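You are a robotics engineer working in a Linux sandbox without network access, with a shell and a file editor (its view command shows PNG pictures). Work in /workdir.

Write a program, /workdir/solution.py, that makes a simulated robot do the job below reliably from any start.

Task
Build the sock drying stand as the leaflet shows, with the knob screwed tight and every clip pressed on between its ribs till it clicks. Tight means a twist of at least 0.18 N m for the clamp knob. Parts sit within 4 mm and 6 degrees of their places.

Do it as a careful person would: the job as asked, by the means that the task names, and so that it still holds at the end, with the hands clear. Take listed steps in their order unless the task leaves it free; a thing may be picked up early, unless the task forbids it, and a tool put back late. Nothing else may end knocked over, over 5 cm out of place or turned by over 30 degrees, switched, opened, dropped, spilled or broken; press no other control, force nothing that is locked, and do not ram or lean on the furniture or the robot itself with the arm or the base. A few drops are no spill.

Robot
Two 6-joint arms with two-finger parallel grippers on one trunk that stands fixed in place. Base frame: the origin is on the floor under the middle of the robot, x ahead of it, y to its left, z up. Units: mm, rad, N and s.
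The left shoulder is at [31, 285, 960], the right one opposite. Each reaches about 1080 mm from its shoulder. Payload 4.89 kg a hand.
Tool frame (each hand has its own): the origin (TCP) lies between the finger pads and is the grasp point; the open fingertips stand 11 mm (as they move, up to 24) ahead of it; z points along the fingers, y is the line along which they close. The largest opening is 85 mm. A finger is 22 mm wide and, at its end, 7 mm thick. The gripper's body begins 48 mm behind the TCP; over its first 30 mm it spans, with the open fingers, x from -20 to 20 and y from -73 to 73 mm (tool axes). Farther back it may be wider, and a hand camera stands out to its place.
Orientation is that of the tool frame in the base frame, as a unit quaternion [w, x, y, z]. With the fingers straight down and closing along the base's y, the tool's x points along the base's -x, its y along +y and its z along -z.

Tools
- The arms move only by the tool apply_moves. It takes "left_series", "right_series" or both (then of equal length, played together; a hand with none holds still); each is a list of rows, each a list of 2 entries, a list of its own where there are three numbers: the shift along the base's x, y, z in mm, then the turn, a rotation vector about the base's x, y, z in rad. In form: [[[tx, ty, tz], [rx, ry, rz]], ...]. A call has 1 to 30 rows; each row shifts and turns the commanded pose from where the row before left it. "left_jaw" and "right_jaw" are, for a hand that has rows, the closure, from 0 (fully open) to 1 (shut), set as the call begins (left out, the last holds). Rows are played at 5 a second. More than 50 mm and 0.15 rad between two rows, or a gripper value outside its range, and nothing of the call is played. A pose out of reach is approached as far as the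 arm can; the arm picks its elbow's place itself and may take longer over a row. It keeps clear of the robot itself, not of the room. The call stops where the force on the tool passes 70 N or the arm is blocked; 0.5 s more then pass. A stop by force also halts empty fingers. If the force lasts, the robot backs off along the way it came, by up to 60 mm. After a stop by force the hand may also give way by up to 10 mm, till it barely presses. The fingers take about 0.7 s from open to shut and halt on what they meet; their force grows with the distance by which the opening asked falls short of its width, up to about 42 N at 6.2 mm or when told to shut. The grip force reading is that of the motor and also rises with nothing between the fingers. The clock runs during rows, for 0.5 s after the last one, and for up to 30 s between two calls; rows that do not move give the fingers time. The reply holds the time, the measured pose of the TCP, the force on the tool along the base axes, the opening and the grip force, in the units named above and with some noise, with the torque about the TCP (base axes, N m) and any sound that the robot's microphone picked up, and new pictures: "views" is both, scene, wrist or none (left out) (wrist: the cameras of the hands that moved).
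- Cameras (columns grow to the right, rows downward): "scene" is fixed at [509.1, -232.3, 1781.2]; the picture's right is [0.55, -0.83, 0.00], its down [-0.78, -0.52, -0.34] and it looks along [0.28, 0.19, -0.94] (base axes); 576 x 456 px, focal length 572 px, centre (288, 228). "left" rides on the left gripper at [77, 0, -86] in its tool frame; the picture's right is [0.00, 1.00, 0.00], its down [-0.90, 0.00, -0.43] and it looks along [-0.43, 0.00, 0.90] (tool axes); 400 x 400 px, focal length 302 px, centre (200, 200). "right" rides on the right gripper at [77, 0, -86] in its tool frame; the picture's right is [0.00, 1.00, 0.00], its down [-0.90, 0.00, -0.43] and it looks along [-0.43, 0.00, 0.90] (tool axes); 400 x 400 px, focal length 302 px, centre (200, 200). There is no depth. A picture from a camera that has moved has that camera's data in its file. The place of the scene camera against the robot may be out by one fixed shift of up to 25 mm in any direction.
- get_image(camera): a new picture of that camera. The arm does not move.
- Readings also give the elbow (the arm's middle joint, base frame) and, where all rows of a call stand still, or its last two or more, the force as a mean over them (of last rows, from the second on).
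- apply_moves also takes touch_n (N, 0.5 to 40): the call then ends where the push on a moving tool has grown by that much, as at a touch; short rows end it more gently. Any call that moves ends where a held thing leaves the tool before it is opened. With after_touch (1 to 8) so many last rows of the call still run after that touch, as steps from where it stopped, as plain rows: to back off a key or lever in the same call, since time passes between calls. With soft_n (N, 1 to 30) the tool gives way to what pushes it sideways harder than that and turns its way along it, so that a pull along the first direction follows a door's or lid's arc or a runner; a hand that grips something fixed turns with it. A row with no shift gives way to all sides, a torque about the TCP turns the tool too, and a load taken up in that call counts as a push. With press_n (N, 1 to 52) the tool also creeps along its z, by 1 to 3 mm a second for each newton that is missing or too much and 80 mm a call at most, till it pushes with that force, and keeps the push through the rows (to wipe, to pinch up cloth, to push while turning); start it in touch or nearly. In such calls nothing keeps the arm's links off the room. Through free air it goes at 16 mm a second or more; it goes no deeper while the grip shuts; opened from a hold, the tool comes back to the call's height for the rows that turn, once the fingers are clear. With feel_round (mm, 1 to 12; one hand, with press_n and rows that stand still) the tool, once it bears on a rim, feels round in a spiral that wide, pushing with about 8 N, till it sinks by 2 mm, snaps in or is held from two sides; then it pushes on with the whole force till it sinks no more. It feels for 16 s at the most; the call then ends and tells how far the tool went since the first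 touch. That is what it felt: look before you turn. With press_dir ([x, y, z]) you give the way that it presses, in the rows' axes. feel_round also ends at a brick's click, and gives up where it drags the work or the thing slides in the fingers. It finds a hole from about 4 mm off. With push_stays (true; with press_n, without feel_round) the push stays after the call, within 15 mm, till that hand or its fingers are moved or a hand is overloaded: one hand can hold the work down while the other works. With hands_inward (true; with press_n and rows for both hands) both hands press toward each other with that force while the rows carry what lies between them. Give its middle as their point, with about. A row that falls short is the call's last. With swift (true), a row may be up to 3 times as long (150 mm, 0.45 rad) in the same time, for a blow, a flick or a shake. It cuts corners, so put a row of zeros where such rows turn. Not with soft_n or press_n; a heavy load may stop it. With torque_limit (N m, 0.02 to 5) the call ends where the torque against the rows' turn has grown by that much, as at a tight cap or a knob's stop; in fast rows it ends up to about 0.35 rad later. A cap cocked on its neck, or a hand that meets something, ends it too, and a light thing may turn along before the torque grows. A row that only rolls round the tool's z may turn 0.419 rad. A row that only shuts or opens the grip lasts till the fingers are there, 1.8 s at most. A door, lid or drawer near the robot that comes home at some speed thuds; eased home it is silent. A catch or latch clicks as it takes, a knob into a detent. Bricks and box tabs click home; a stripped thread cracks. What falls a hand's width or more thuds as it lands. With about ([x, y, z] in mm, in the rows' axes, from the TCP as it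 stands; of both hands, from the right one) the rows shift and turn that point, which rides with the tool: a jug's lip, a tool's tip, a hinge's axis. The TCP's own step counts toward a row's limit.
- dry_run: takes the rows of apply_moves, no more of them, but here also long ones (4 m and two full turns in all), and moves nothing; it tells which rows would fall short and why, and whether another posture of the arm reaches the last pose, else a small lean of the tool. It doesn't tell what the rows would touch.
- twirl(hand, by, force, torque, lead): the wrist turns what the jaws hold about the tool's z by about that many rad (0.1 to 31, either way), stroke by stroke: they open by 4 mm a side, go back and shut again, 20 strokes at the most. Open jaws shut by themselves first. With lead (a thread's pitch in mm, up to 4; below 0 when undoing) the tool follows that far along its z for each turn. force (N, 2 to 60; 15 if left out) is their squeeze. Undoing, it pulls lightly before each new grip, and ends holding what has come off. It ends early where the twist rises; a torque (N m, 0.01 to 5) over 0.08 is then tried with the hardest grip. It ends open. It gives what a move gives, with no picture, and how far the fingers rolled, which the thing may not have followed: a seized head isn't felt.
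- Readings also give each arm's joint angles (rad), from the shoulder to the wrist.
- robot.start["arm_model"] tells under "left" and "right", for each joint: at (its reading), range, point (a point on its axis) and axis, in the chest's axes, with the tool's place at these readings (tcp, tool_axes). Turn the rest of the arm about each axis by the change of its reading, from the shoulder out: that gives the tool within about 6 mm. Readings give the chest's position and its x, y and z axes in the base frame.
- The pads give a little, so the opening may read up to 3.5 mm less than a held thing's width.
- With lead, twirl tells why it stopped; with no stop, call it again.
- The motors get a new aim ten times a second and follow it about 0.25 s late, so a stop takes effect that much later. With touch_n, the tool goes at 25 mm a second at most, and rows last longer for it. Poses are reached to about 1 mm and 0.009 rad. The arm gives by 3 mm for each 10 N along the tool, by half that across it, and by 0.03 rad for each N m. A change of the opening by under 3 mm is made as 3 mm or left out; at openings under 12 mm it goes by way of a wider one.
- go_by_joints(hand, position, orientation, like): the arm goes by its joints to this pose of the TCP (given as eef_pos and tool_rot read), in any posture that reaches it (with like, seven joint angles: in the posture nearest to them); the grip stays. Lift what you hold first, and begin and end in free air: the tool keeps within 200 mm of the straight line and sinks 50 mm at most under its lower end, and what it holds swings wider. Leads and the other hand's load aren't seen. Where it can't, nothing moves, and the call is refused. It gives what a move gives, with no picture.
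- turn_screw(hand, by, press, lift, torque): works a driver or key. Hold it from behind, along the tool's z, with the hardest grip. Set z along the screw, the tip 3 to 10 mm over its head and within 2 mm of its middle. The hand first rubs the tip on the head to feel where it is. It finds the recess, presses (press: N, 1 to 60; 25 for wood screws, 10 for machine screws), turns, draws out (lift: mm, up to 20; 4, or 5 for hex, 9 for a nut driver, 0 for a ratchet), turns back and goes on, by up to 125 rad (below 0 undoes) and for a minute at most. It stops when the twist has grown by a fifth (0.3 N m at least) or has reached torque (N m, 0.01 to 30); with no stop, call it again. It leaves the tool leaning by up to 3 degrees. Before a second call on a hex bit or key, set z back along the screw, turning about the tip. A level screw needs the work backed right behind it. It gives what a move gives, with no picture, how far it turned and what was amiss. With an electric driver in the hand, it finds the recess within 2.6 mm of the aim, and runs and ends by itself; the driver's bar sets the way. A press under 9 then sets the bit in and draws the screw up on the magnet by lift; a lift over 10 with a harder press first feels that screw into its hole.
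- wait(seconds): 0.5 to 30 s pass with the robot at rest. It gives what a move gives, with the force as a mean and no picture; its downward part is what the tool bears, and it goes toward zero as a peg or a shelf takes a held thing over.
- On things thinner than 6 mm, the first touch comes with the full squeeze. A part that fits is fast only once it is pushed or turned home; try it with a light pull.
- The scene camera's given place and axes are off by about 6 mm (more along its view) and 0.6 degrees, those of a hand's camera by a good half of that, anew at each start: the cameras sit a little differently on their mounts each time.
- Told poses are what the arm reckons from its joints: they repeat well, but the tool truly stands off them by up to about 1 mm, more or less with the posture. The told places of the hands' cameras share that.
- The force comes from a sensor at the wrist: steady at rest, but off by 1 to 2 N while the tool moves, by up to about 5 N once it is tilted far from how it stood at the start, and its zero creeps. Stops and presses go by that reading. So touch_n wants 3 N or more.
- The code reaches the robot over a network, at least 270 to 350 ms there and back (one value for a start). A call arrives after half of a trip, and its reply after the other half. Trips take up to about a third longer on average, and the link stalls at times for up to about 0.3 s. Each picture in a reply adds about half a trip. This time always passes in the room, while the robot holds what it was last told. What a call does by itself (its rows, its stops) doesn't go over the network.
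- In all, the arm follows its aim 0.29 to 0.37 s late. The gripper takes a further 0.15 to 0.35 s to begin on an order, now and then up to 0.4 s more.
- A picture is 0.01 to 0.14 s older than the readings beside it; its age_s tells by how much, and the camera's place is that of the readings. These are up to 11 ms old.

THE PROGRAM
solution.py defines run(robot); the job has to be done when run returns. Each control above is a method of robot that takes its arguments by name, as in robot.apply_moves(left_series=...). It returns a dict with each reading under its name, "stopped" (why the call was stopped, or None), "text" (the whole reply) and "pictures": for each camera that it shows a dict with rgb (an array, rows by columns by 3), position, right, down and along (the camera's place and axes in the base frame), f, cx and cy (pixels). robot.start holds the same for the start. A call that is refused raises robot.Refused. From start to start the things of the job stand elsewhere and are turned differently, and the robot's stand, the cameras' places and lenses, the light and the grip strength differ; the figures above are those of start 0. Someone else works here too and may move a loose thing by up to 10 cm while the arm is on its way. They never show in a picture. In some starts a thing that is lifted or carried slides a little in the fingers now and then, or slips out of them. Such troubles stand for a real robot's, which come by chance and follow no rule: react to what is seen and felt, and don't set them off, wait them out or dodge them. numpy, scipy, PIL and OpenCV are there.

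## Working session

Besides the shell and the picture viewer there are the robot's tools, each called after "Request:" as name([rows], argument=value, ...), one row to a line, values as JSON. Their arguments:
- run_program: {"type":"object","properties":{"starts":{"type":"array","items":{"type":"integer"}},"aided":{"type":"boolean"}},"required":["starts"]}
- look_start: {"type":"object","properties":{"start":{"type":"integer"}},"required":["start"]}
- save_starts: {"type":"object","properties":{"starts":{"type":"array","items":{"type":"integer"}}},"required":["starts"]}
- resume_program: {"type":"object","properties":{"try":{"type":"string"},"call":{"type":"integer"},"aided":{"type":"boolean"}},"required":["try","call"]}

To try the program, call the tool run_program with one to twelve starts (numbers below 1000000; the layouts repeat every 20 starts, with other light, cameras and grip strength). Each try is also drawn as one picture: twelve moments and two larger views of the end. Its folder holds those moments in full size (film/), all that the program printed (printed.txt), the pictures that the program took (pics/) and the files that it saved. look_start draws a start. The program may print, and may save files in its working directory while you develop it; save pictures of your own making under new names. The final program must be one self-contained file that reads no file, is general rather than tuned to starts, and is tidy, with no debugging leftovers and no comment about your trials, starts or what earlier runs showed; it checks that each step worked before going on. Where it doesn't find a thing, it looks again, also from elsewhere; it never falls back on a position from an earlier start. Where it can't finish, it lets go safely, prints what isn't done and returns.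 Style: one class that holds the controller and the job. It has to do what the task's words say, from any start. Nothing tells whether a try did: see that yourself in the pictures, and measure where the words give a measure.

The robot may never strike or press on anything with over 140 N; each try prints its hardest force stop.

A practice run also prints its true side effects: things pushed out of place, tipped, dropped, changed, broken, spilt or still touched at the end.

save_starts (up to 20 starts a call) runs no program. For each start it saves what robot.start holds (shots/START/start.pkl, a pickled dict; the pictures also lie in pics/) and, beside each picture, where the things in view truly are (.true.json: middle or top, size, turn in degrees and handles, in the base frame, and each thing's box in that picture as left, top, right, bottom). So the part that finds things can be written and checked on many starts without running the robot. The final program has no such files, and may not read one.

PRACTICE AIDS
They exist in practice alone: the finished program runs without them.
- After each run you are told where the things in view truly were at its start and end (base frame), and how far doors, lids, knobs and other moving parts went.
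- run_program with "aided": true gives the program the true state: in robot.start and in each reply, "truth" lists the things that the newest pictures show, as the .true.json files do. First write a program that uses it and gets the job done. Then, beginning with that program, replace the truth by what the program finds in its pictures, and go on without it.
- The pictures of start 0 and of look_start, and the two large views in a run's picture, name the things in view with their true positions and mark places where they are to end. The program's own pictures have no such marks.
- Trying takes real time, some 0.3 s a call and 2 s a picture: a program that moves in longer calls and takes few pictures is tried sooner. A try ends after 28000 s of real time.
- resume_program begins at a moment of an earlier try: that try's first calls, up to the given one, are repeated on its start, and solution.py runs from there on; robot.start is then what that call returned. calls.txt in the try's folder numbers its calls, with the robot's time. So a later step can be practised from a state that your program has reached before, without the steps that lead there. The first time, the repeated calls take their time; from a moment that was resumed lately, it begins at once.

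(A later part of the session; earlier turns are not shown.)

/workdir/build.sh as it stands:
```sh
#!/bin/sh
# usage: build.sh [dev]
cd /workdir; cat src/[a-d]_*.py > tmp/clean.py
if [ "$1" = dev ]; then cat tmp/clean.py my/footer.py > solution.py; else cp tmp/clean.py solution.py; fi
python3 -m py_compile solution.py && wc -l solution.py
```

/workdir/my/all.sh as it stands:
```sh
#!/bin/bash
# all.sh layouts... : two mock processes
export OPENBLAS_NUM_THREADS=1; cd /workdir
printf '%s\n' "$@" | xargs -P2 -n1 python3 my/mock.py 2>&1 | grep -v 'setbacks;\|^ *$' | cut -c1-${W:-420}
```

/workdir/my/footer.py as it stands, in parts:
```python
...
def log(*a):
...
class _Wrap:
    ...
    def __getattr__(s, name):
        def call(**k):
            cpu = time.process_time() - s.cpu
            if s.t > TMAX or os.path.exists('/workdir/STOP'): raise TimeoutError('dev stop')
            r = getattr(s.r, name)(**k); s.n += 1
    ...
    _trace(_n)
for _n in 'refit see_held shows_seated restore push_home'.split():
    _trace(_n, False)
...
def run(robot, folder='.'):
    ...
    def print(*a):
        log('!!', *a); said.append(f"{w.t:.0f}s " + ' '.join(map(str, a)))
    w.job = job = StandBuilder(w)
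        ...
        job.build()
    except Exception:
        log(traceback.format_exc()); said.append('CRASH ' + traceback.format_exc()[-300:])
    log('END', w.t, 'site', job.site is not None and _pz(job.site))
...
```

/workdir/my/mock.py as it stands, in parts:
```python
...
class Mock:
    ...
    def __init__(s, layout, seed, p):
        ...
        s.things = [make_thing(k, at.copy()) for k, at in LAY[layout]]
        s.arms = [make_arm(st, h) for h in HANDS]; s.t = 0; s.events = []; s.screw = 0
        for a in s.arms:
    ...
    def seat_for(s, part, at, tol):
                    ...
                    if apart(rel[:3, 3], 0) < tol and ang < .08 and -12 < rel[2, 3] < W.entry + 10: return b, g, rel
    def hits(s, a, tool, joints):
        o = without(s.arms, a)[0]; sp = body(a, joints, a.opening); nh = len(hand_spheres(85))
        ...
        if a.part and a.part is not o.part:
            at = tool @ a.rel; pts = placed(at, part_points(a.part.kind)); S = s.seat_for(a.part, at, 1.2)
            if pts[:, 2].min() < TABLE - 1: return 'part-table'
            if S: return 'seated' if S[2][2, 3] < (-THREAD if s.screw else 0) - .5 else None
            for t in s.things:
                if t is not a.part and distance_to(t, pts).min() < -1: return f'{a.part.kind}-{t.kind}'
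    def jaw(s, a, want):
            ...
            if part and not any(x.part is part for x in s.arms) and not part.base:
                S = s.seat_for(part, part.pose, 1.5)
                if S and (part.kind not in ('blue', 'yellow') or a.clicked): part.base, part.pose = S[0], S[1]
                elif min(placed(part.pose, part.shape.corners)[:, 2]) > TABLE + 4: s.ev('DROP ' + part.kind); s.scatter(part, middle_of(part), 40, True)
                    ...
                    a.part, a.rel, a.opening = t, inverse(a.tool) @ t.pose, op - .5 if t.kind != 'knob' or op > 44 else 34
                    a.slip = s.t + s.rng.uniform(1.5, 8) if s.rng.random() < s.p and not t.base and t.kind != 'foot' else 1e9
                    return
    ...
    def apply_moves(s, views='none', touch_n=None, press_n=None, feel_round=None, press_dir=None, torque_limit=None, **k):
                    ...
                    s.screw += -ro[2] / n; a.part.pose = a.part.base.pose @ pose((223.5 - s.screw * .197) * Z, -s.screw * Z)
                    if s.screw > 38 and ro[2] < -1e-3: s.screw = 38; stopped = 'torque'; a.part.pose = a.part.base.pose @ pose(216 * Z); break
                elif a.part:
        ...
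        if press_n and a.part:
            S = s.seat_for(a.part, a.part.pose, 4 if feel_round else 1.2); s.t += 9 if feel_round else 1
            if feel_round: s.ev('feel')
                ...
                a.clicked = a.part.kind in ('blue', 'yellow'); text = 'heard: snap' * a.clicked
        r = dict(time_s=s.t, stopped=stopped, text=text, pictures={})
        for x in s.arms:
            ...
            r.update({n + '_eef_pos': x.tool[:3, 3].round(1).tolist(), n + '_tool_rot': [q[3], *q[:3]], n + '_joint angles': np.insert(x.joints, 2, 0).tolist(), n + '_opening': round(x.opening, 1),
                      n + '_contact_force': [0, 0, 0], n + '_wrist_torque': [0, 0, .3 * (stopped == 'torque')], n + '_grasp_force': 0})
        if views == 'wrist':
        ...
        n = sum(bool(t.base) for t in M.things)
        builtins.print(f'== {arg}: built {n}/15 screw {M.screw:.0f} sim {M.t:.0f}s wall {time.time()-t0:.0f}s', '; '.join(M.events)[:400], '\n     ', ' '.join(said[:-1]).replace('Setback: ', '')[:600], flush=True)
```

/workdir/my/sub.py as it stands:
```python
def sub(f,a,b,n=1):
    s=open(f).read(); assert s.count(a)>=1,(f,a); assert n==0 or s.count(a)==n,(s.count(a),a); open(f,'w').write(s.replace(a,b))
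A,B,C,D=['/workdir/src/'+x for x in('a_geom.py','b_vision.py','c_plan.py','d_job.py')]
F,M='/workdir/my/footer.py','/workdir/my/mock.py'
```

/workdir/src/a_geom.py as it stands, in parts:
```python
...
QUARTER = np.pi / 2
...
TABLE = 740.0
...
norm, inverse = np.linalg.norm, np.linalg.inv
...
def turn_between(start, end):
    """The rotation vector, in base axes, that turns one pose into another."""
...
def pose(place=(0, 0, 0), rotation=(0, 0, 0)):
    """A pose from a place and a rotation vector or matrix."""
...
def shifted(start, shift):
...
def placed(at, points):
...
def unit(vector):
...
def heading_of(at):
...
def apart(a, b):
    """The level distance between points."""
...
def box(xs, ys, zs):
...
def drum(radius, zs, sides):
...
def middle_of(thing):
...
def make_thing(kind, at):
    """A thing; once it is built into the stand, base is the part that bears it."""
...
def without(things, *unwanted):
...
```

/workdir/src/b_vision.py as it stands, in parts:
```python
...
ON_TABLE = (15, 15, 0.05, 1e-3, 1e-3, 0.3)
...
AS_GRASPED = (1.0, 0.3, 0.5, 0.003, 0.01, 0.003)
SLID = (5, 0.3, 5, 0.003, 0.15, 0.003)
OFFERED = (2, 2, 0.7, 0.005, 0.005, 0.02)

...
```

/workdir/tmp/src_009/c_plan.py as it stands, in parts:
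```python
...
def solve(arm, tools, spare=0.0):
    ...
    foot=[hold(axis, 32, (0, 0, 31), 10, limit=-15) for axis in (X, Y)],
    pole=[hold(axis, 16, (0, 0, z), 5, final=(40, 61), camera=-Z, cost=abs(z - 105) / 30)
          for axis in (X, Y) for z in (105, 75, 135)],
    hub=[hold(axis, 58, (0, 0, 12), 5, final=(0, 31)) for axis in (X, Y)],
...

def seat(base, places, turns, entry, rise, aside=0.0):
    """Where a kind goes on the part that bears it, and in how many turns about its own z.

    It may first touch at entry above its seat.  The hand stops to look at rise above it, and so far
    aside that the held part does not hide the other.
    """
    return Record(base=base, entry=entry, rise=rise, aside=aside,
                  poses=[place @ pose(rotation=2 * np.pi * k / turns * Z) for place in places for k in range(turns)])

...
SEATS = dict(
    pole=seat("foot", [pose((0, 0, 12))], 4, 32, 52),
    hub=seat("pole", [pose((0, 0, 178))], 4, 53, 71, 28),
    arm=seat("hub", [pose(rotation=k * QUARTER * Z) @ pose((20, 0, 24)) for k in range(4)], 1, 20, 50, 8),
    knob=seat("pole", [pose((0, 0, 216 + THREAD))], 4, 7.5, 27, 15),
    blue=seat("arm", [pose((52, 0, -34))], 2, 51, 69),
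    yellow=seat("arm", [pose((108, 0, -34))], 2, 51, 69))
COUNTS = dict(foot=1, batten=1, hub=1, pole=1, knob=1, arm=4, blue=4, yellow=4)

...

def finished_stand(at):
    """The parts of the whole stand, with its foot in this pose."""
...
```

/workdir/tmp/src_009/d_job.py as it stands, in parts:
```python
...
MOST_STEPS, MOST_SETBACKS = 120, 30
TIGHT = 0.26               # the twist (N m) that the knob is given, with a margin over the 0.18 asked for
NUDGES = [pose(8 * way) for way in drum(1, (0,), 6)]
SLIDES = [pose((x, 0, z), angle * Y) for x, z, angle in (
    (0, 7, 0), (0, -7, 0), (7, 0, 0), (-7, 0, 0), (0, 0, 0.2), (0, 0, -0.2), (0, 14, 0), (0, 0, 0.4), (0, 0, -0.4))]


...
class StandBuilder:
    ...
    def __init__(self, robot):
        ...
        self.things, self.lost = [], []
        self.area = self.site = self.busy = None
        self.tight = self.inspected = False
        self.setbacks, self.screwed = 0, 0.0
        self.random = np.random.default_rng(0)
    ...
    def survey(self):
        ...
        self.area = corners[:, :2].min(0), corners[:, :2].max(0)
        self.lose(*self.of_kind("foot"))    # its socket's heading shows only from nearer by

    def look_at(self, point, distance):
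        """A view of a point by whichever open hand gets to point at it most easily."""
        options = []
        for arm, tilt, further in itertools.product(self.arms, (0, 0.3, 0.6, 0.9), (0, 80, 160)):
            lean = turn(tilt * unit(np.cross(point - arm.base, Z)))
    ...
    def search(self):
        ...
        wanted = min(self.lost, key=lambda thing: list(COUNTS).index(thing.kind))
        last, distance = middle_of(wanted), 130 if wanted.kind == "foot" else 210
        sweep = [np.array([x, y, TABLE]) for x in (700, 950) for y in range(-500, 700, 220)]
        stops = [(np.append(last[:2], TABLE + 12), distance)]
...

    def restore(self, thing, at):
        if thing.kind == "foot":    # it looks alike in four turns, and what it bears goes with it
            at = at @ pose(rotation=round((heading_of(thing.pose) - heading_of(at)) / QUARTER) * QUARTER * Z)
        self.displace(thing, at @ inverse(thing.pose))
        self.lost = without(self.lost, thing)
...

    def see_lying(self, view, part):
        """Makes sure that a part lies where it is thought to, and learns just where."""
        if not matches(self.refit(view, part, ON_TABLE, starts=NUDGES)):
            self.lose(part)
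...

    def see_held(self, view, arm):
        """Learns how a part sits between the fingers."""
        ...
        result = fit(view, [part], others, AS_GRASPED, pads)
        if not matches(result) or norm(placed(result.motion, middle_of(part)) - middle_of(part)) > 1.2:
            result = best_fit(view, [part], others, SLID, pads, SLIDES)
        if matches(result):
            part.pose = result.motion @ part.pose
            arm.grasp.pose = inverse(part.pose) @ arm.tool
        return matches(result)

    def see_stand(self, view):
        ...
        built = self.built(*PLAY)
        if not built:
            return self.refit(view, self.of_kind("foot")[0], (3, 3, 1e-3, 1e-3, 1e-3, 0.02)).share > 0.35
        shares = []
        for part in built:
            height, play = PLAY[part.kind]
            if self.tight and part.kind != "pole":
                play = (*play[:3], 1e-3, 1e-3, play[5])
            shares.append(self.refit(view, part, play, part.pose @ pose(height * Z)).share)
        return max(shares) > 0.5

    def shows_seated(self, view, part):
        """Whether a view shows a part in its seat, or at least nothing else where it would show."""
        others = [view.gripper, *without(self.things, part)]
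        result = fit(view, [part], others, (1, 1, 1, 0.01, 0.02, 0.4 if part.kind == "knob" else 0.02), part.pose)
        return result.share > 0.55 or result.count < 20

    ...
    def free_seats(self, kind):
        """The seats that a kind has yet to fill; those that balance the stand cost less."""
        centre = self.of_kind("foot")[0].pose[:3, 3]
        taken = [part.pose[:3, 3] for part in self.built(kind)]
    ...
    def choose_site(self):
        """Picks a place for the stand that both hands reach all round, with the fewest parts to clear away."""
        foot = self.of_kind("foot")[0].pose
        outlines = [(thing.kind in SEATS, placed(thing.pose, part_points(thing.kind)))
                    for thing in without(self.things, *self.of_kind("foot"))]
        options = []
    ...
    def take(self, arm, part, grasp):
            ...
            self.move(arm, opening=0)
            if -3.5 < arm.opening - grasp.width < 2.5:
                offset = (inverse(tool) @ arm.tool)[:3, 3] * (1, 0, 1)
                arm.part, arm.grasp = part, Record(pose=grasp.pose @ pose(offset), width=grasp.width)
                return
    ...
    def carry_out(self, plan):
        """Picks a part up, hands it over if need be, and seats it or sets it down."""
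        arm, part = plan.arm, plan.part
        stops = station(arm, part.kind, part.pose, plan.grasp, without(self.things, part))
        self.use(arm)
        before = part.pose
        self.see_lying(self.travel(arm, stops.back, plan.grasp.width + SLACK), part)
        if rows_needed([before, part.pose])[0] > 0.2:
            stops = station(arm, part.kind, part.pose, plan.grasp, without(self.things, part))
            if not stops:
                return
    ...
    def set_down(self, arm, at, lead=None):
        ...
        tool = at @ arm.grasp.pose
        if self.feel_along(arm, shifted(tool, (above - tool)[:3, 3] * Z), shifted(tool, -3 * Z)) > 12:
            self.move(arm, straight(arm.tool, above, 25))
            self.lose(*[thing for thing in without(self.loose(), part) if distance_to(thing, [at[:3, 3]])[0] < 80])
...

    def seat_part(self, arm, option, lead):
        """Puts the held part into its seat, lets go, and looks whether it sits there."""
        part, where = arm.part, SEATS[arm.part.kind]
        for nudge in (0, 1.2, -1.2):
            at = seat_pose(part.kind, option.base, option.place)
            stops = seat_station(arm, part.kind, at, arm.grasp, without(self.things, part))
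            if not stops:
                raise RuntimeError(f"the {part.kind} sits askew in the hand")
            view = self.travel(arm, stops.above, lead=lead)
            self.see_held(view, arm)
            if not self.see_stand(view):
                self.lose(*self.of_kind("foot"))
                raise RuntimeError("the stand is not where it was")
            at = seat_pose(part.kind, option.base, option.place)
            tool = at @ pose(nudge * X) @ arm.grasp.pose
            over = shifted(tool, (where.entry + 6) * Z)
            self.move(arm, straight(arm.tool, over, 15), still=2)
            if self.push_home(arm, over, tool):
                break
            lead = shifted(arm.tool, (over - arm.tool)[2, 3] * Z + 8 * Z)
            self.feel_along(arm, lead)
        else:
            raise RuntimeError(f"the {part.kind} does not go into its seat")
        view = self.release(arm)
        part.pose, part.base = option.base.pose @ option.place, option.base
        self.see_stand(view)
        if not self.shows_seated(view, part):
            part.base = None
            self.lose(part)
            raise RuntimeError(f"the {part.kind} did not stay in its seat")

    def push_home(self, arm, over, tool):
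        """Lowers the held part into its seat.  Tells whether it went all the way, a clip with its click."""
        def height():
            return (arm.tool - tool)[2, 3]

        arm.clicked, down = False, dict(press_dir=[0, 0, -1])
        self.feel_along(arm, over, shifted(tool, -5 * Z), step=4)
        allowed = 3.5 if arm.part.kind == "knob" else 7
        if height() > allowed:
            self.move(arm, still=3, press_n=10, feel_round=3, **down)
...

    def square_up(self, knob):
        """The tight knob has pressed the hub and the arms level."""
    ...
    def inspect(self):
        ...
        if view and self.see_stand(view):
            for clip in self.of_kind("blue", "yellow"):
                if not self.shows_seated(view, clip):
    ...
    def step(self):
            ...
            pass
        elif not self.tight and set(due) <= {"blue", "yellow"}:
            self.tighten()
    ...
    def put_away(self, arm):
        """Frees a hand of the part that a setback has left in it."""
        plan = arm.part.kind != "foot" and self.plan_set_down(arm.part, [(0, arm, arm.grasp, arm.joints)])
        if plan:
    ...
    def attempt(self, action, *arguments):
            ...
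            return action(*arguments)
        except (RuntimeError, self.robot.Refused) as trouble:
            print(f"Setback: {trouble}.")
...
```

```bash
cd /workdir && cat > tmp/ed1.py <<'EOF'
exec(open('my/sub.py').read())
# ---- plan
sub(C,'''    pole=[hold(axis, 16, (0, 0, z), 5, final=(40, 61), camera=-Z, cost=abs(z - 105) / 30)
          for axis in (X, Y) for z in (105, 75, 135)],''','''    pole=[hold(axis, 16, (0, 0, z), 5, angles=angles, final=(40, 61), camera=-Z, cost=(z - 75) / 50 + more)
          for axis in (X, Y) for z in (75, 105, 135) for angles, more in (((0, 52), 0), ((52, 180), 0.6))],''')
sub(C,'''def seat(base, places, turns, entry, rise, aside=0.0):
    """Where a kind goes on the part that bears it, and in how many turns about its own z.

    It may first touch at entry above its seat.  The hand stops to look at rise above it, and so far
    aside that the held part does not hide the other.
    """
    return Record(base=base, entry=entry, rise=rise, aside=aside,
''','''def seat(base, places, turns, rise, entry, rim, window, aside=0.0):
    """Where a kind goes on the part that bears it, and in how many turns about its own z.

    The hand stops to look at rise above the seat, and so far aside that the held part does not
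    hide the other.  The part may first touch at entry.  At rim it passes only if it is within
    about window of the middle.
    """
    return Record(base=base, rise=rise, entry=entry, rim=rim, window=window, aside=aside,
''')
sub(C,'''    pole=seat("foot", [pose((0, 0, 12))], 4, 32, 52),
    hub=seat("pole", [pose((0, 0, 178))], 4, 53, 71, 28),
    arm=seat("hub", [pose(rotation=k * QUARTER * Z) @ pose((20, 0, 24)) for k in range(4)], 1, 20, 50, 8),
    knob=seat("pole", [pose((0, 0, 216 + THREAD))], 4, 7.5, 27, 15),
    blue=seat("arm", [pose((52, 0, -34))], 2, 51, 69),
    yellow=seat("arm", [pose((108, 0, -34))], 2, 51, 69))
''','''    pole=seat("foot", [pose((0, 0, 12))], 4, 52, 32, 32, 0.7),
    hub=seat("pole", [pose((0, 0, 178))], 4, 71, 53, 23, 0.7, 28),
    arm=seat("hub", [pose(rotation=k * QUARTER * Z) @ pose((20, 0, 24)) for k in range(4)], 1, 50, 20, 20, 1.7, 8),
    knob=seat("pole", [pose((0, 0, 216 + THREAD))], 4, 27, 7.5, 7.5, 0.7, 15),
    blue=seat("arm", [pose((52.4, 0, -34))], 2, 69, 51, 44, 2),
    yellow=seat("arm", [pose((108.4, 0, -34))], 2, 69, 51, 44, 2))
CLIPS = ("blue", "yellow")
''')
sub(C,'''def finished_stand(at):''','''def search_odds(tool, spread):
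    """Level offsets, and how likely a seat lies at each, for these spreads along a tool's x and y."""
    offsets = box(*[np.arange(-6, 6.1, 0.25)] * 2, (0,))
    across = unit(tool[:3, 1] * (1, 1, 0))
    distances = norm(offsets @ np.array([np.cross(across, Z), across]).T / spread, axis=1)
    return offsets, (1 + distances ** 2 / 4) ** -3


def finished_stand(at):''')
# ---- vision spreads
sub(B,'''SLID = (5, 0.3, 5, 0.003, 0.15, 0.003)
''','''SLID = (2, 0.3, 2, 0.003, 0.02, 0.003)
SWUNG = (5, 0.3, 5, 0.003, 0.15, 0.003)
SQUARED = (15, 15, 0.05, 1e-3, 1e-3, 2e-3)
''')
# ---- job
sub(D,'''TIGHT = 0.26               # the twist (N m) that the knob is given, with a margin over the 0.18 asked for
NUDGES = [pose(8 * way) for way in drum(1, (0,), 6)]
SLIDES = [pose((x, 0, z), angle * Y) for x, z, angle in (
    (0, 7, 0), (0, -7, 0), (7, 0, 0), (-7, 0, 0), (0, 0, 0.2), (0, 0, -0.2), (0, 14, 0), (0, 0, 0.4), (0, 0, -0.4))]
''','''TIGHT = 0.25               # the twist (N m) that the knob is given, with a margin over the 0.18 asked for
SWING = 2.8                # how far the wrist rolls to either side in a stroke
NUDGES = [pose(8 * way) for way in drum(1, (0,), 6)]
SLIDES = [pose((x, 0, z)) for x, z in ((0, 6), (5, 4), (-5, 4), (7, 0), (-7, 0))]
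SWINGS = [pose((0, 0, z), angle * Y) for z, angle in ((0, 0.2), (0, -0.2), (14, 0), (0, 0.4), (0, -0.4))]
''')
sub(D,'''        self.area = self.site = self.busy = None
        self.tight = self.inspected = False
''','''        self.area = self.site = self.foot = self.busy = None
        self.squared = self.tight = self.inspected = False
''')
sub(D,'''        self.lose(*self.of_kind("foot"))    # its socket's heading shows only from nearer by
''','''        self.foot = next(thing for thing in self.things + self.lost if thing.kind == "foot")
        self.lose(self.foot)    # its socket's heading shows only from nearer by
''')
sub(D,'''    def look_at(self, point, distance):
        """A view of a point by whichever open hand gets to point at it most easily."""
        options = []
        for arm, tilt, further in itertools.product(self.arms, (0, 0.3, 0.6, 0.9), (0, 80, 160)):''','''    def look_at(self, point, distance, arms=None):
        """A view of a point by whichever open hand gets to point at it most easily."""
        options = []
        for arm, tilt, further in itertools.product(arms or self.arms, (0, 0.3, 0.6, 0.9), (0, 80, 160)):''')
sub(D,'''        last, distance = middle_of(wanted), 130 if wanted.kind == "foot" else 210
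''','''        if wanted.kind in SEATS and self.found_seated(wanted):
            return
        last, distance = middle_of(wanted), 130 if wanted.kind == "foot" else 210
''')
sub(D,'''    def restore(self, thing, at):
        if thing.kind == "foot":    # it looks alike in four turns, and what it bears goes with it
            at = at @ pose(rotation=round((heading_of(thing.pose) - heading_of(at)) / QUARTER) * QUARTER * Z)
''','''    def found_seated(self, part):
        """Whether a part that was lost close to a free seat turns out to sit in it."""
        seats = [(norm((option.pose - part.pose)[:3, 3]), option) for option in self.free_seats(part.kind)
                 if option.base.base or option.base is self.foot]
        for way, option in by_cost(seats)[:1]:
            view = way < 70 and self.look_at(placed(option.pose, part.shape.middle), 170)
            if view and self.see_stand(view):
                seated = make_thing(part.kind, option.base.pose @ option.place)
                if matches(result := self.fit_seated(view, seated)) and result.count > 40:
                    self.restore(part, seated.pose)
                    part.base = option.base
                    return True
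        return False

    def restore(self, thing, at):
        if thing is self.foot:    # it looks alike in four turns, and what it bears goes with it
            at = at @ pose(rotation=round((heading_of(thing.pose) - heading_of(at)) / QUARTER) * QUARTER * Z)
            self.squared = False
''')
sub(D,'''    def see_lying(self, view, part):
        """Makes sure that a part lies where it is thought to, and learns just where."""
        if not matches(self.refit(view, part, ON_TABLE, starts=NUDGES)):''','''    def see_lying(self, view, part, spread=ON_TABLE):
        """Makes sure that a part lies where it is thought to, and learns just where."""
        if not matches(self.refit(view, part, spread, starts=NUDGES)):''')
sub(D,'''        if not matches(result) or norm(placed(result.motion, middle_of(part)) - middle_of(part)) > 1.2:
            result = best_fit(view, [part], others, SLID, pads, SLIDES)
        if matches(result):
            part.pose = result.motion @ part.pose
            arm.grasp.pose = inverse(part.pose) @ arm.tool
        return matches(result)
''','''        for spread, starts in ((SLID, SLIDES), (SWUNG, SWINGS)):
            if result.share < 0.9 and (spread is SLID or not matches(result)):
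                rival = best_fit(view, [part], others, spread, pads, starts)
                if rival.share > max(result.share + 0.1, 0.75 * (spread is SWUNG)):
                    result = rival
        if matches(result):
            part.pose = result.motion @ part.pose
            arm.grasp.pose = inverse(part.pose) @ arm.tool
''')
sub(D,'''        if not built:
            return self.refit(view, self.of_kind("foot")[0], (3, 3, 1e-3, 1e-3, 1e-3, 0.02)).share > 0.35
        shares = []
        for part in built:
            height, play = PLAY[part.kind]
            if self.tight and part.kind != "pole":
                play = (*play[:3], 1e-3, 1e-3, play[5])
''','''        if not built:
            result = fit(view, [self.foot], [view.gripper, *without(self.things, self.foot)], SEEN_BEFORE)
            return result.share > 0.3 or result.count < 40
        shares = []
        for part in built:
            height, play = PLAY[part.kind]
            if self.tight and part.kind != "pole":
                play = (*play[:3], 1e-3, 1e-3, play[5])
            elif len(built) == 1:    # a bare pole hardly shows its heading
                play = (*play[:5], 0.008)
''')
sub(D,'''    def shows_seated(self, view, part):
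        """Whether a view shows a part in its seat, or at least nothing else where it would show."""
        others = [view.gripper, *without(self.things, part)]
        result = fit(view, [part], others, (1, 1, 1, 0.01, 0.02, 0.4 if part.kind == "knob" else 0.02), part.pose)
        return''','''    def fit_seated(self, view, part):
        spread = (1, 1, 1, 0.01, 0.02, 0.4 if part.kind == "knob" else 0.02)
        return fit(view, [part], [view.gripper, *without(self.things, part)], spread, part.pose)

    def shows_seated(self, view, part):
        """Whether a view shows a part in its seat, or at least nothing else where it would show."""
        result = self.fit_seated(view, part)
        return''')
sub(D,'self.of_kind("foot")[0].pose[:3, 3]','self.foot.pose[:3, 3]',0)
sub(D,'''        foot = self.of_kind("foot")[0].pose
        outlines = [(thing.kind in SEATS, placed(thing.pose, part_points(thing.kind)))
                    for thing in without(self.things, *self.of_kind("foot"))]''','''        foot = self.foot.pose
        outlines = [(thing.kind in SEATS, placed(thing.pose, part_points(thing.kind)))
                    for thing in without(self.things, self.foot)]''')
sub(D,'''            if -3.5 < arm.opening - grasp.width < 2.5:
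                offset = (inverse(tool) @ arm.tool)[:3, 3] * (1, 0, 1)
                arm.part, arm.grasp = part, Record(pose=grasp.pose @ pose(offset), width=grasp.width)''','''            if -3.5 < arm.opening - grasp.width < (7 if part is self.foot else 2.5):
                offset = (inverse(tool) @ arm.tool)[:3, 3] * (1, 0, 1)
                arm.part, arm.grasp = part, Record(pose=grasp.pose @ pose(offset), width=grasp.width, balked=False)''')
sub(D,'''        arm, part = plan.arm, plan.part
        stops = station(arm, part.kind, part.pose, plan.grasp, without(self.things, part))
        self.use(arm)
''','''        arm, part = plan.arm, plan.part
        if part.kind == "pole" and plan.seat:
            self.see_socket(arm if plan.meeting is None else self.other(arm))
        stops = station(arm, part.kind, part.pose, plan.grasp, without(self.things, part))
        if not stops:
            raise RuntimeError(f"the way to the {part.kind} is barred")
        self.use(arm)
''')
sub(D,'''    def see_held(self, view, arm):''','''    def see_socket(self, arm):
        """Learns where the foot's socket is for this hand; the held pole will hide it."""
        view = self.look_at(placed(self.foot.pose, 44 * Z), 70, [arm])
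        if view:
            self.see_lying(view, self.foot, SQUARED)

    def see_held(self, view, arm):''')
sub(D,'''        if self.feel_along(arm, shifted(tool, (above - tool)[:3, 3] * Z), shifted(tool, -3 * Z)) > 12:
            self.move(''','''        short = self.feel_along(arm, shifted(tool, (above - tool)[:3, 3] * Z), shifted(tool, -3 * Z))
        if short > 12 and not arm.grasp.balked:
            arm.grasp.balked = True
            self.move(''')
s=open(D).read()
a=s.index('    def seat_part('); b=s.index('    def square_up(')
s=s[:a]+'''    def seat_part(self, arm, option, lead):
        """Puts the held part into its seat, lets go, and looks whether it sits there."""
        part, where = arm.part, SEATS[arm.part.kind]
        for _ in range(2):
            at = seat_pose(part.kind, option.base, option.place)
            stops = seat_station(arm, part.kind, at, arm.grasp, without(self.things, part))
            if not stops:
                raise RuntimeError(f"the {part.kind} sits askew in the hand")
            view = self.travel(arm, stops.above, lead=lead)
            self.see_held(view, arm)
            if not self.see_stand(view):
                self.lose(self.foot)
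                raise RuntimeError("the stand is not where it was")
            tool, arm.clicked = seat_pose(part.kind, option.base, option.place) @ arm.grasp.pose, False
            if self.push_home(arm, tool) and (part.kind not in CLIPS or self.click_on(arm, tool)):
                break
            lead = shifted(arm.tool, ((tool - arm.tool)[2, 3] + where.entry + 14) * Z)
            if self.feel_along(arm, lead) > 14:    # it is held fast, so it may be home after all
                break
        else:
            self.squared = False
            raise RuntimeError(f"the {part.kind} does not go into its seat")
        view = self.release(arm)
        part.pose, part.base = option.base.pose @ option.place, option.base
        self.see_stand(view)
        if not (arm.clicked and part.kind in CLIPS or self.shows_seated(view, part)):
            part.base = None
            self.lose(part)
            raise RuntimeError(f"the {part.kind} did not stay in its seat")

    def push_home(self, arm, tool):
        """Lowers the held part into its seat.  Tells whether it went all the way.

        Each time that it meets the rim instead, it is tried where the seat then most likely is.
        """
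        kind, where, start = arm.part.kind, SEATS[arm.part.kind], (tool @ inverse(arm.grasp.pose))[:3, 3]
        offsets, odds = search_odds(tool, (0.1, 2) if kind in CLIPS else (1.7, 1.1))
        allowed, rim, spot = 3.5 if kind == "knob" else 7, where.rim, tool
        self.move(arm, straight(arm.tool, shifted(tool, (where.entry + 6) * Z), 15), still=2)
        self.feel_along(arm, shifted(tool, (rim + 2) * Z), step=4)
        rows = []
        for _ in range(int(14 / where.window ** 2) + 2):
            height = (arm.tool - tool)[2, 3]
            if rows or height > rim + 4:
                window = where.window if height < where.rim + 10 else 2.5
                odds *= 1 - 0.8 * np.exp(-(apart(offsets, arm.part.pose[:3, 3] - start) / window) ** 2)
                spot = shifted(tool, offsets[cv2.GaussianBlur(odds.reshape(49, 49), (0, 0), 2.8 * window).argmax()])
                rim = max(rim, height) if height < where.rim + 10 else rim
                height = max(rim, height) + 4
                rows = [shifted(arm.tool, (height - (arm.tool - tool)[2, 3]) * Z), shifted(spot, height * Z)]
            rows += [shifted(spot, z * Z) for z in (*np.arange(height, height - 8, -1.5), *np.arange(height - 9, -7, -3))]
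            self.move(arm, rows, touch_n=4.5)
            if (arm.tool - tool)[2, 3] < rim - 4:
                if (arm.tool - tool)[2, 3] > allowed + rim - where.rim and kind not in CLIPS:
                    self.press(arm, 12)
                    self.move(arm)
                return (arm.tool - tool)[2, 3] < allowed + rim - where.rim or kind in CLIPS
        return False

    def press(self, arm, force):
        if not arm.clicked:
            self.move(arm, still=3, press_n=force, press_dir=[0, 0, -1])

    def click_on(self, arm, tool):
        """Presses the held clip on.  Without a click it may stand on a rib; the slot is where it sinks deepest."""
        def step_to(nudge):
            self.move(arm, [shifted(arm.tool, 4 * Z)])
            if not arm.clicked:
                self.move(arm, [shifted(arm.tool, (origin + nudge * along - arm.tool[:3, 3]) * (1, 1, 0))])

        origin, along, heights = arm.tool[:3, 3], unit(np.cross(tool[:3, 1], Z)), {}
        for nudge in (0, 1.8, -1.8, 3.6, -3.6):
            if nudge:
                step_to(nudge)
            self.press(arm, 18)
            heights[nudge] = arm.tool[2, 3]
            if arm.clicked or max(heights.values()) - min(heights.values()) > 1.3:
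                break
        deepest = min(heights, key=lambda nudge: heights[nudge] + 0.1 * abs(nudge))
        if not arm.clicked and deepest != nudge:
            step_to(deepest)
        for force in (27, 36):
            self.press(arm, force)
        if not arm.clicked:
            self.move(arm, [shifted(arm.tool, 4 * Z)])
        return arm.clicked

    def slide_foot(self):
        """Draws the foot by its socket to the stand's site, and works it square between the fingers."""
        foot = self.foot
        things = without(self.things, foot)
        for _, arm, grasp, _ in by_cost(self.picks(foot, foot.pose)):
            start, end = foot.pose @ grasp.pose, self.site @ grasp.pose
            joints, opening = solve(arm, straight(start, end, 20), SPARE), grasp.width + SLACK
            back = way_out(arm, start, -start[:3, 2], 72, self.things, opening)
            if back is not None and np.isfinite(joints).all() and clearance(body(arm, joints, opening), things).min() > 5:
                break
        else:
            raise RuntimeError("no hand can slide the foot")
        self.use(arm)
        self.see_lying(self.travel(arm, back, opening), foot)
        self.take(arm, foot, grasp)
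        end = self.site @ arm.grasp.pose
        self.move(arm, straight(arm.tool, end, 14))
        for _ in range(3):
            self.move(arm, [end @ pose(y * Y) for y in (5, 10, 10, 3, -3, -10, -10, -5, 0)], still=2)
            if arm.opening < grasp.width + 0.4:
                break
        self.squared = arm.opening < grasp.width + 0.9 or self.setbacks > 3
        view = self.release(arm)
        foot.pose = pose(foot.pose[:3, 3] * (1, 1, 0) + TABLE * Z, heading_of(foot.pose) * Z)
        if not self.squared:
            raise RuntimeError("the foot sits askew in the hand")
        self.see_lying(view, foot, SQUARED)

    def tighten(self):
        """Screws the knob down stroke by stroke, till it resists with the twist that is wanted."""
        knob = self.of_kind("knob")[0]
        arm = min(self.arms, key=lambda arm: apart(arm.base, knob.pose[:3, 3]) - 30 * (arm is self.busy))
        grasp = next(grasp for grasp in grasps("knob", np.eye(4), -np.inf) if grasp.final)
        tools = [pose(knob.pose[:3, 3] + 4.5 * Z, k * QUARTER * Z) @ grasp.pose for k in range(4)]
        tool, joints = min(zip(tools, solve(arm, tools)), key=lambda pair: np.nan_to_num(abs(pair[1][5]), nan=9))
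        tool, opening = tool @ pose(rotation=(-SWING - arm.mirror[1] * joints[5]) * Z), grasp.width + SLACK
        self.use(arm)
        self.travel(arm, shifted(tool, 45 * Z), opening, look=False)
        if self.feel_along(arm, tool) > 3:
            raise RuntimeError("the fingers do not get round the knob")
        for _ in range(10):
            idle = self.reply[f"{arm.name}_wrist_torque"][2]
            self.move(arm, opening=0)
            if abs(arm.opening - grasp.width) > 6:
                break
            sink = -Z * min(PITCH * SWING / np.pi, (inverse(knob.base.pose) @ knob.pose)[2, 3] - 216)
            tool, knob.pose = shifted(tool, sink), shifted(knob.pose, sink)
            self.tight = self.stroke(arm, tool, idle)
            if self.tight:
                break
            self.move(arm, opening=opening)
            self.roll(arm, tool, -2 * SWING, ROW_ROLL)
        arm.grasp = grasp
        view = self.release(arm)
        if not self.tight:
            raise RuntimeError("the knob does not get tight")
        self.square_up(knob)
        self.see_stand(view)

    def roll(self, arm, tool, by, step, **options):
        """Rolls the wrist, at most to the end of a stroke that began at tool.  Gives how far it went."""
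        start = arm.mirror[1] * arm.joints[5]
        end = np.clip(start + by, -SWING, SWING)
        angles = np.linspace(start, end, int(abs(end - start) / step + 0.999) + 1) + SWING
        self.move(arm, [tool @ pose(rotation=angle * Z) for angle in angles], **options)
        return arm.mirror[1] * arm.joints[5] - start

    def stroke(self, arm, tool, idle):
        """Turns the gripped knob by one stroke.  Tells whether it then holds the twist, with the hand at rest."""
        twist, small_steps = 0.0, 0
        for _ in range(25):
            if arm.mirror[1] * arm.joints[5] > SWING - 0.1:
                break
            free_run, before = 2 * np.pi * THREAD / PITCH - 3.5 - self.screwed, twist
            if small_steps > 0 or twist > 0.1:
                self.screwed += self.roll(arm, tool, 0.13, 0.13, still=2)
            elif free_run > 0.3:
                self.screwed += self.roll(arm, tool, free_run, ROW_ROLL, torque_limit=TIGHT)
            else:
                self.screwed += self.roll(arm, tool, 3.2, 0.12, torque_limit=0.15)
            twist = self.reply[f"{arm.name}_wrist_torque"][2] - idle
            if (small_steps > 0 or before > 0.1) and self.screwed > 25 and (twist > TIGHT or 0.21 < twist < before + 0.02):
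                return True
            small_steps = 3 if self.reply["stopped"] else small_steps - 1
        return False

'''+s[b:]
open(D,'w').write(s)
sub(D,'for clip in self.of_kind("blue", "yellow"):','for clip in self.of_kind(*CLIPS):')
sub(D,'set(due) <= {"blue", "yellow"}','set(due) <= set(CLIPS)')
sub(D,'''        foot = self.of_kind("foot")[0]
        if apart(foot.pose[:3, 3], self.site[:3, 3]) > 10 or norm(turn_between(foot.pose, self.site)) > 0.12:
''','''        if not self.squared or apart(self.foot.pose[:3, 3], self.site[:3, 3]) > 10:
''')
sub(D,'''        plan = arm.part.kind != "foot" and''','''        plan = arm.part is not self.foot and''')
sub(D,'except (RuntimeError, self.robot.Refused) as trouble:','except Exception as trouble:')
# ---- dev logger
sub(F,"raise TimeoutError('dev stop')","raise KeyboardInterrupt('dev stop')")
sub(F,"    except Exception:\n        log(traceback","    except BaseException:\n        log(traceback")
sub(F,"        log('!!', *a); said","        if sys.exc_info()[0] not in (None, RuntimeError): log(traceback.format_exc()); a = (*a, 'BUG', traceback.format_exc()[-250:])\n        log('!!', *a); said")
sub(F,"'refit see_held shows_seated restore push_home'","'refit see_held fit_seated restore push_home click_on stroke found_seated'")
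EOF
python3 tmp/ed1.py && grep -n 'of_kind("foot")' src/d_job.py; ./build.sh dev; cat my/dev.py | cut -c1-200
```

```text
1910 solution.py
import sys,glob,pickle,time
exec(''.join(open(f).read() for f in sorted(glob.glob('/workdir/src/[a-d]_*.py'))))
def tool_of(st,h):
    q=st[h+'_tool_rot']; return pose(st[h+'_eef_pos'],Rotation.from_quat([*q[1:],q[0]]).as_matrix())
def load(run):
    return pickle.load(open(f'/workdir/runs/{run}/shots.pkl','rb'))
def vw(sh,mount=(0,0,0)):
    h=sh['cam']; return make_view(sh['pic'],tool_of(sh['state'],h),sh['state'][h+'_opening'],np.array(mount,float))
def grid(ims,cols):
    ims=list(ims)
    while len(ims)%cols: ims.append(np.zeros_like(ims[0]))
    return np.vstack([np.hstack(ims[k:k+cols]) for k in range(0,len(ims),cols)])
COL=dict(blue=(255,0,0),teal=(200,200,0),yellow=(0,255,255),white=(255,255,255),grey=(160,60,160),tan=(0,70,160))
def mapimg(v):
    o=np.zeros(v.rgb.shape,np.float32)
    for k,c in COL.items(): o+=v.maps[k][...,None]*np.array(c,np.float32)
    o=np.clip(o,0,255).astype(np.uint8)
    g=silhouette(v,v.gripper.shape,v.gripper.pose); cv2.drawContours(o,cv2.findContours(g,cv2.RETR_LIST,cv2.CHAIN_APPROX_NONE)[0],-1,(0,255,0),1)
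    return o

def truth_of(S):
    out={}
    for sh in S:
        T=sh['truth']; T=T['things'] if isinstance(T,dict) else T
        for t in T or []: out[(t['name'],tuple(np.round(np.array(t['centre'])/8)))]=t
    return list(out.values())
def kind_of(t): return t['name'].split()[0] if 'clip' in t['name'] else t['name'].split()[-1]
def overlay(v,things,scale=2,others=None):
    im=cv2.resize(v.rgb[...,::-1].astype(np.uint8),None,fx=scale,fy=scale,interpolation=cv2.INTER_CUBIC)
    for t in things:
        L=outlines(v,[t],[o for o in (others if others is not None else things+[v.gripper]) if o is not t])
        for p in L.pixels:
            x,y=((p+.5)*scale).astype(int); im[y:y+1+(scale>2),x:x+1+(scale>2)]=(0,0,255)
    return im
def mounts(S):
    M={}
    for h in HANDS:
        r=[mount_error(vw(sh)) for sh in S if sh['cam']==h and sh['state'][h+'_opening']>84][:3]
        if r: M[h]=np.median([x[0] for x in r],0)
    return M
COUNT=dict(foot=1,batten=1,hub=1,pole=1,knob=1,arm=4,blue=4,yellow=4)
def describe(t):
    R=t.pose[:3,:3]; tilt=np.degrees(np.arccos(np.clip(R[2,2],-1,1)))
    return np.degrees(np.arctan2(R[1,0],R[0,0])),tilt
```

```bash
cd /workdir && cat > tmp/ed2.py <<'EOF'
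exec(open('my/sub.py').read())
sub(D,'''        view = self.look_at(placed(self.foot.pose, 44 * Z), 70, [arm])
        if view:
            self.see_lying(view, self.foot, SQUARED)
''','''        socket = placed(self.foot.pose, 44 * Z)
        view = self.look_at(socket, 70, [arm])
        if view:
            self.see_lying(view, self.foot, SQUARED)
        if apart(socket, self.foot.pose[:3, 3]) > 7:
            self.squared = False
            raise RuntimeError("the foot has moved")
''')
sub(M,"S = s.seat_for(a.part, at, 1.2)\n","S = s.seat_for(a.part, at, 9)\n")
sub(M,"            if S: return 'seated' if S[2][2, 3] < (-THREAD if s.screw else 0) - .5 else None\n","            if S: return 'seated' if S[2][2, 3] < s.floor(a.part.kind, S[2]) - .3 else None\n")
sub(M,"    def hits(s, a, tool, joints):","""    def floor(s, kind, rel):
        off = rel[:3, 3] + s.err; W = SEATS[kind]
        if kind in CLIPS: return W.rim if abs(off[1]) > 2.3 else 3 if abs(off[0]) < 1.25 else 5
        if kind == 'hub' and abs(off[:2]).max() > 4.5: return W.entry
        return 0 if abs(off[:2]).max() < dict(pole=.6, hub=.6, knob=.7, arm=1.7)[kind] else W.rim
    def hits(s, a, tool, joints):""")
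sub(M,"S = s.seat_for(part, part.pose, 1.5)\n                if S and (part.kind not in ('blue', 'yellow') or a.clicked)","S = s.seat_for(part, part.pose, 9)\n                if S and s.floor(part.kind, S[2]) < 6 and (part.kind not in ('blue', 'yellow') or a.clicked)")
sub(M,"                    a.slip = s.t +","                    s.err = s.rng.normal(0, .8, 3) * (1, 1, 0); a.clicked = False\n                    a.slip = s.t +")
sub(M,"if s.screw > 38 and ro[2] < -1e-3: s.screw = 38; stopped = 'torque'; a.part.pose = a.part.base.pose @ pose(216 * Z); break","if torque_limit and ((s.screw - 37.5) * .74 > torque_limit or s.rng.random() < .01) and ro[2] < -1e-3: stopped = 'torque'; break")
s=open(M).read()
a=s.index("            S = s.seat_for(a.part, a.part.pose, 4 if"); b=s.index("        r = dict(time_s")
s=s[:a]+"""            S = s.seat_for(a.part, a.part.pose, 9); s.t += 1; s.presses += 1
            if S:
                f = s.floor(a.part.kind, S[2])
                if f == 3 and press_n >= s.snap: f = 0; a.clicked = True; text = 'heard: snap'
                a.tool = shifted(a.tool, (f - S[2][2, 3]) * Z); a.joints = solve(a, a.tool); a.part.pose = a.tool @ a.rel
        if stopped == 'force seated': s.probes += 1
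"""+s[b:]
open(M,'w').write(s)
sub(M,"[0, 0, .3 * (stopped == 'torque')]","[0, 0, max(0, (s.screw - 37.5) * .74) * bool(x.part and x.part.base)]")
sub(M,"s.events = []; s.screw = 0","s.events = []; s.screw = s.probes = s.presses = 0; s.snap = s.rng.uniform(8, 26)")
sub(M,"screw {M.screw:.0f}","screw {M.screw:.1f} stops {M.probes} presses {M.presses}")
EOF
python3 tmp/ed2.py && my/all.sh 0 2 3 5 2>&1 | head -c 3000
```

```text
== 2: built 15/15 screw 37.9 stops 26 presses 29 sim 844s wall 33s  
== 0: built 15/15 screw 37.9 stops 28 presses 27 sim 902s wall 34s  
      69s the foot sits askew in the hand.
== 3: built 15/15 screw 37.9 stops 33 presses 10 sim 677s wall 29s  
== 5: built 15/15 screw 37.9 stops 30 presses 12 sim 701s wall 29s  
```

```bash
cd /workdir && cat my/show.py | cut -c1-220; for s in 117 119; do echo == $s; grep -n "search\|slipped\|nowhere\|views.: .wrist" runs/009_start$s/log.txt | awk '/slipped/{f=1} f' | head -12 | cut -c1-170; done
```

```text
"""show.py folder n1 n2 ... : pictures of calls with the belief of the NEXT picture-less overlay"""
exec(open('/workdir/my/dev.py').read())
def replies(d):
    f=open(d+'/replies.pkl','rb'); out=[]
    try:
        while 1: out.append(pickle.load(f))
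    except (EOFError,pickle.UnpicklingError): pass
    return out
def view_of(r):
    h,p=next(iter(r['pictures'].items())); p=dict(p); p['rgb']=cv2.imdecode(p['rgb'],1)
    return make_view(p,tool_of(r,h),r[h+'_opening'],r['mounts'][h])
def belief(r): return [make_thing(k,a) for k,a,b in r['belief']]
if __name__=='__main__' and len(sys.argv)>1:
    ims=[]; ov=True; sc=1.3
    for a in sys.argv[1:]:
        if a=='-n': ov=False
        elif a.startswith('x'): sc=float(a[1:])
        elif not a.isdigit():
            d=a if '/' in a else sorted(glob.glob(f'/workdir/runs/*_start{a[1:]}'))[-1]; R={r['n']:r for r in replies(d)[1:]}
        else:
            r=R[int(a)]; v=view_of(r); im=overlay(v,belief(r) if ov else [],sc); cv2.putText(im,d.split('/')[-1][-8:]+' #'+a,(4,14),0,.5,(0,255,0),1); ims.append(im)
    cv2.imwrite('/workdir/tmp/a.png',grid(ims,min(len(ims),max(1,int(1650/(400*sc))))))
== 117
207:!! Setback: the pole slipped out of the hand.
208:search 
209:    #118 t452.6 cpu0.0 l n15 {'views': 'wrist', 'left_jaw': 0.0} p[747.3, 111.6, 962.4] F[-0.4, -0.5, -0.4] Tz0.0 o85.2 g0.0  left joints allow a turn about the tool'
210:    #119 t455.4 cpu0.0 l n8 {'views': 'wrist', 'left_jaw': 0.0} p[700.3, 160.4, 1019.6] F[-0.4, 0.2, -0.2] Tz-0.01 o85.2 g0.1  left joints allow a turn about the tool
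211:    #120 t461.0 cpu0.4 l n20 {'views': 'wrist', 'left_jaw': 0.0} p[831.8, 148.7, 953.6] F[-1.0, -0.9, 0.8] Tz0.03 o85.2 g0.0  left joints allow a turn about the tool'
214:    #121 t465.3 cpu0.7 l n12 {'views': 'wrist', 'left_jaw': 0.6} p[875.5, 124.9, 832.4] F[-0.7, -0.3, 0.2] Tz0.02 o33.6 g0.1  left joints allow a turn about the tool'
220:    #124 t474.2 cpu0.0 l n9 {'views': 'wrist'} p[782.9, 206.5, 844.8] F[-0.3, -0.2, -1.0] Tz0.02 o16.0 g38.3  left joints allow a turn about the tool's z of: [3.665, 
224:    #127 t482.9 cpu0.0 l n6 {'views': 'wrist'} p[783.5, 204.3, 832.6] F[-0.5, -0.1, -0.4] Tz0.0 o34.4 g0.1  left joints allow a turn about the tool's z of: [3.665, -2
227:    #128 t485.6 cpu0.1 l n7 {'views': 'wrist', 'left_jaw': 0.6} p[823.4, 228.3, 832.2] F[-0.6, 0.7, 0.4] Tz0.16 o34.4 g0.1  left joints allow a turn about the tool's 
233:    #131 t499.1 cpu0.1 l n29 {'views': 'wrist'} p[725.5, -23.4, 918.3] F[-1.5, -0.2, -0.4] Tz0.27 o16.0 g38.6  left joints allow a turn about the tool's z of: [1.396,
241:    #136 t524.3 cpu0.0 l n4 {'views': 'wrist'} p[733.3, -25.9, 918.4] F[-1.9, -0.7, -0.7] Tz0.28 o16.0 g37.9  left joints allow a turn about the tool's z of: [1.396, 
249:    #141 t549.8 cpu0.0 l n4 {'views': 'wrist'} p[732.9, -25.9, 918.9] F[-1.4, -0.9, -0.8] Tz0.23 o16.0 g38.9  left joints allow a turn about the tool's z of: [1.396, 
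== 119
154:!! Setback: the pole slipped out of the hand.
155:search 
156:    #89 t378.9 cpu0.0 l n18 {'views': 'wrist', 'left_jaw': 0.0} p[717.0, 69.3, 962.3] F[0.2, 0.3, -0.3] Tz0.01 o85.2 g0.0  left joints allow a turn about the tool's z
157:    #90 t382.0 cpu0.4 l n8 {'views': 'wrist', 'left_jaw': 0.0} p[823.0, 68.6, 962.2] F[-0.1, 0.5, -0.1] Tz0.0 o85.2 g0.0  left joints allow a turn about the tool's z 
160:    #91 t388.1 cpu1.0 l n20 {'views': 'wrist', 'left_jaw': 0.6} p[813.8, 69.1, 833.1] F[-0.3, 0.7, 0.1] Tz0.02 o34.4 g0.1  left joints allow a turn about the tool's z
166:    #94 t396.6 cpu0.0 l n8 {'views': 'wrist'} p[792.0, 188.0, 843.9] F[-0.5, 0.3, -1.6] Tz0.0 o16.1 g30.5  left joints allow a turn about the tool's z of: [3.142, -2.
170:    #97 t405.0 cpu0.0 l n6 {'views': 'wrist'} p[792.7, 187.7, 832.3] F[-0.4, 0.7, -0.3] Tz0.01 o34.4 g0.1  left joints allow a turn about the tool's z of: [3.142, -2.
173:    #98 t407.6 cpu0.1 l n7 {'views': 'wrist', 'left_jaw': 0.6} p[809.1, 188.7, 832.4] F[-0.6, 2.7, 1.0] Tz0.17 o34.4 g0.0  left joints allow a turn about the tool's z
179:    #101 t420.8 cpu0.2 l n29 {'views': 'wrist'} p[714.3, -26.7, 888.4] F[-6.5, 2.5, -2.1] Tz0.8 o16.1 g31.2  left joints allow a turn about the tool's z of: [1.396, -
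187:    #106 t445.8 cpu0.0 l n4 {'views': 'wrist'} p[715.6, -21.5, 890.5] F[-6.9, 2.5, -1.6] Tz0.83 o16.1 g31.2  left joints allow a turn about the tool's z of: [1.396, -
195:    #111 t470.8 cpu0.0 l n4 {'views': 'wrist'} p[716.2, -21.4, 890.2] F[-6.3, 2.7, -2.4] Tz0.76 o16.1 g30.9  left joints allow a turn about the tool's z of: [1.396, -
207:    #117 t501.9 cpu0.3 l n22 {'views': 'wrist'} p[669.0, 279.0, 848.2] F[3.9, -0.7, 0.2] Tz0.3 o16.1 g30.5  left joints allow a turn about the tool's z of: [1.745, -4
```

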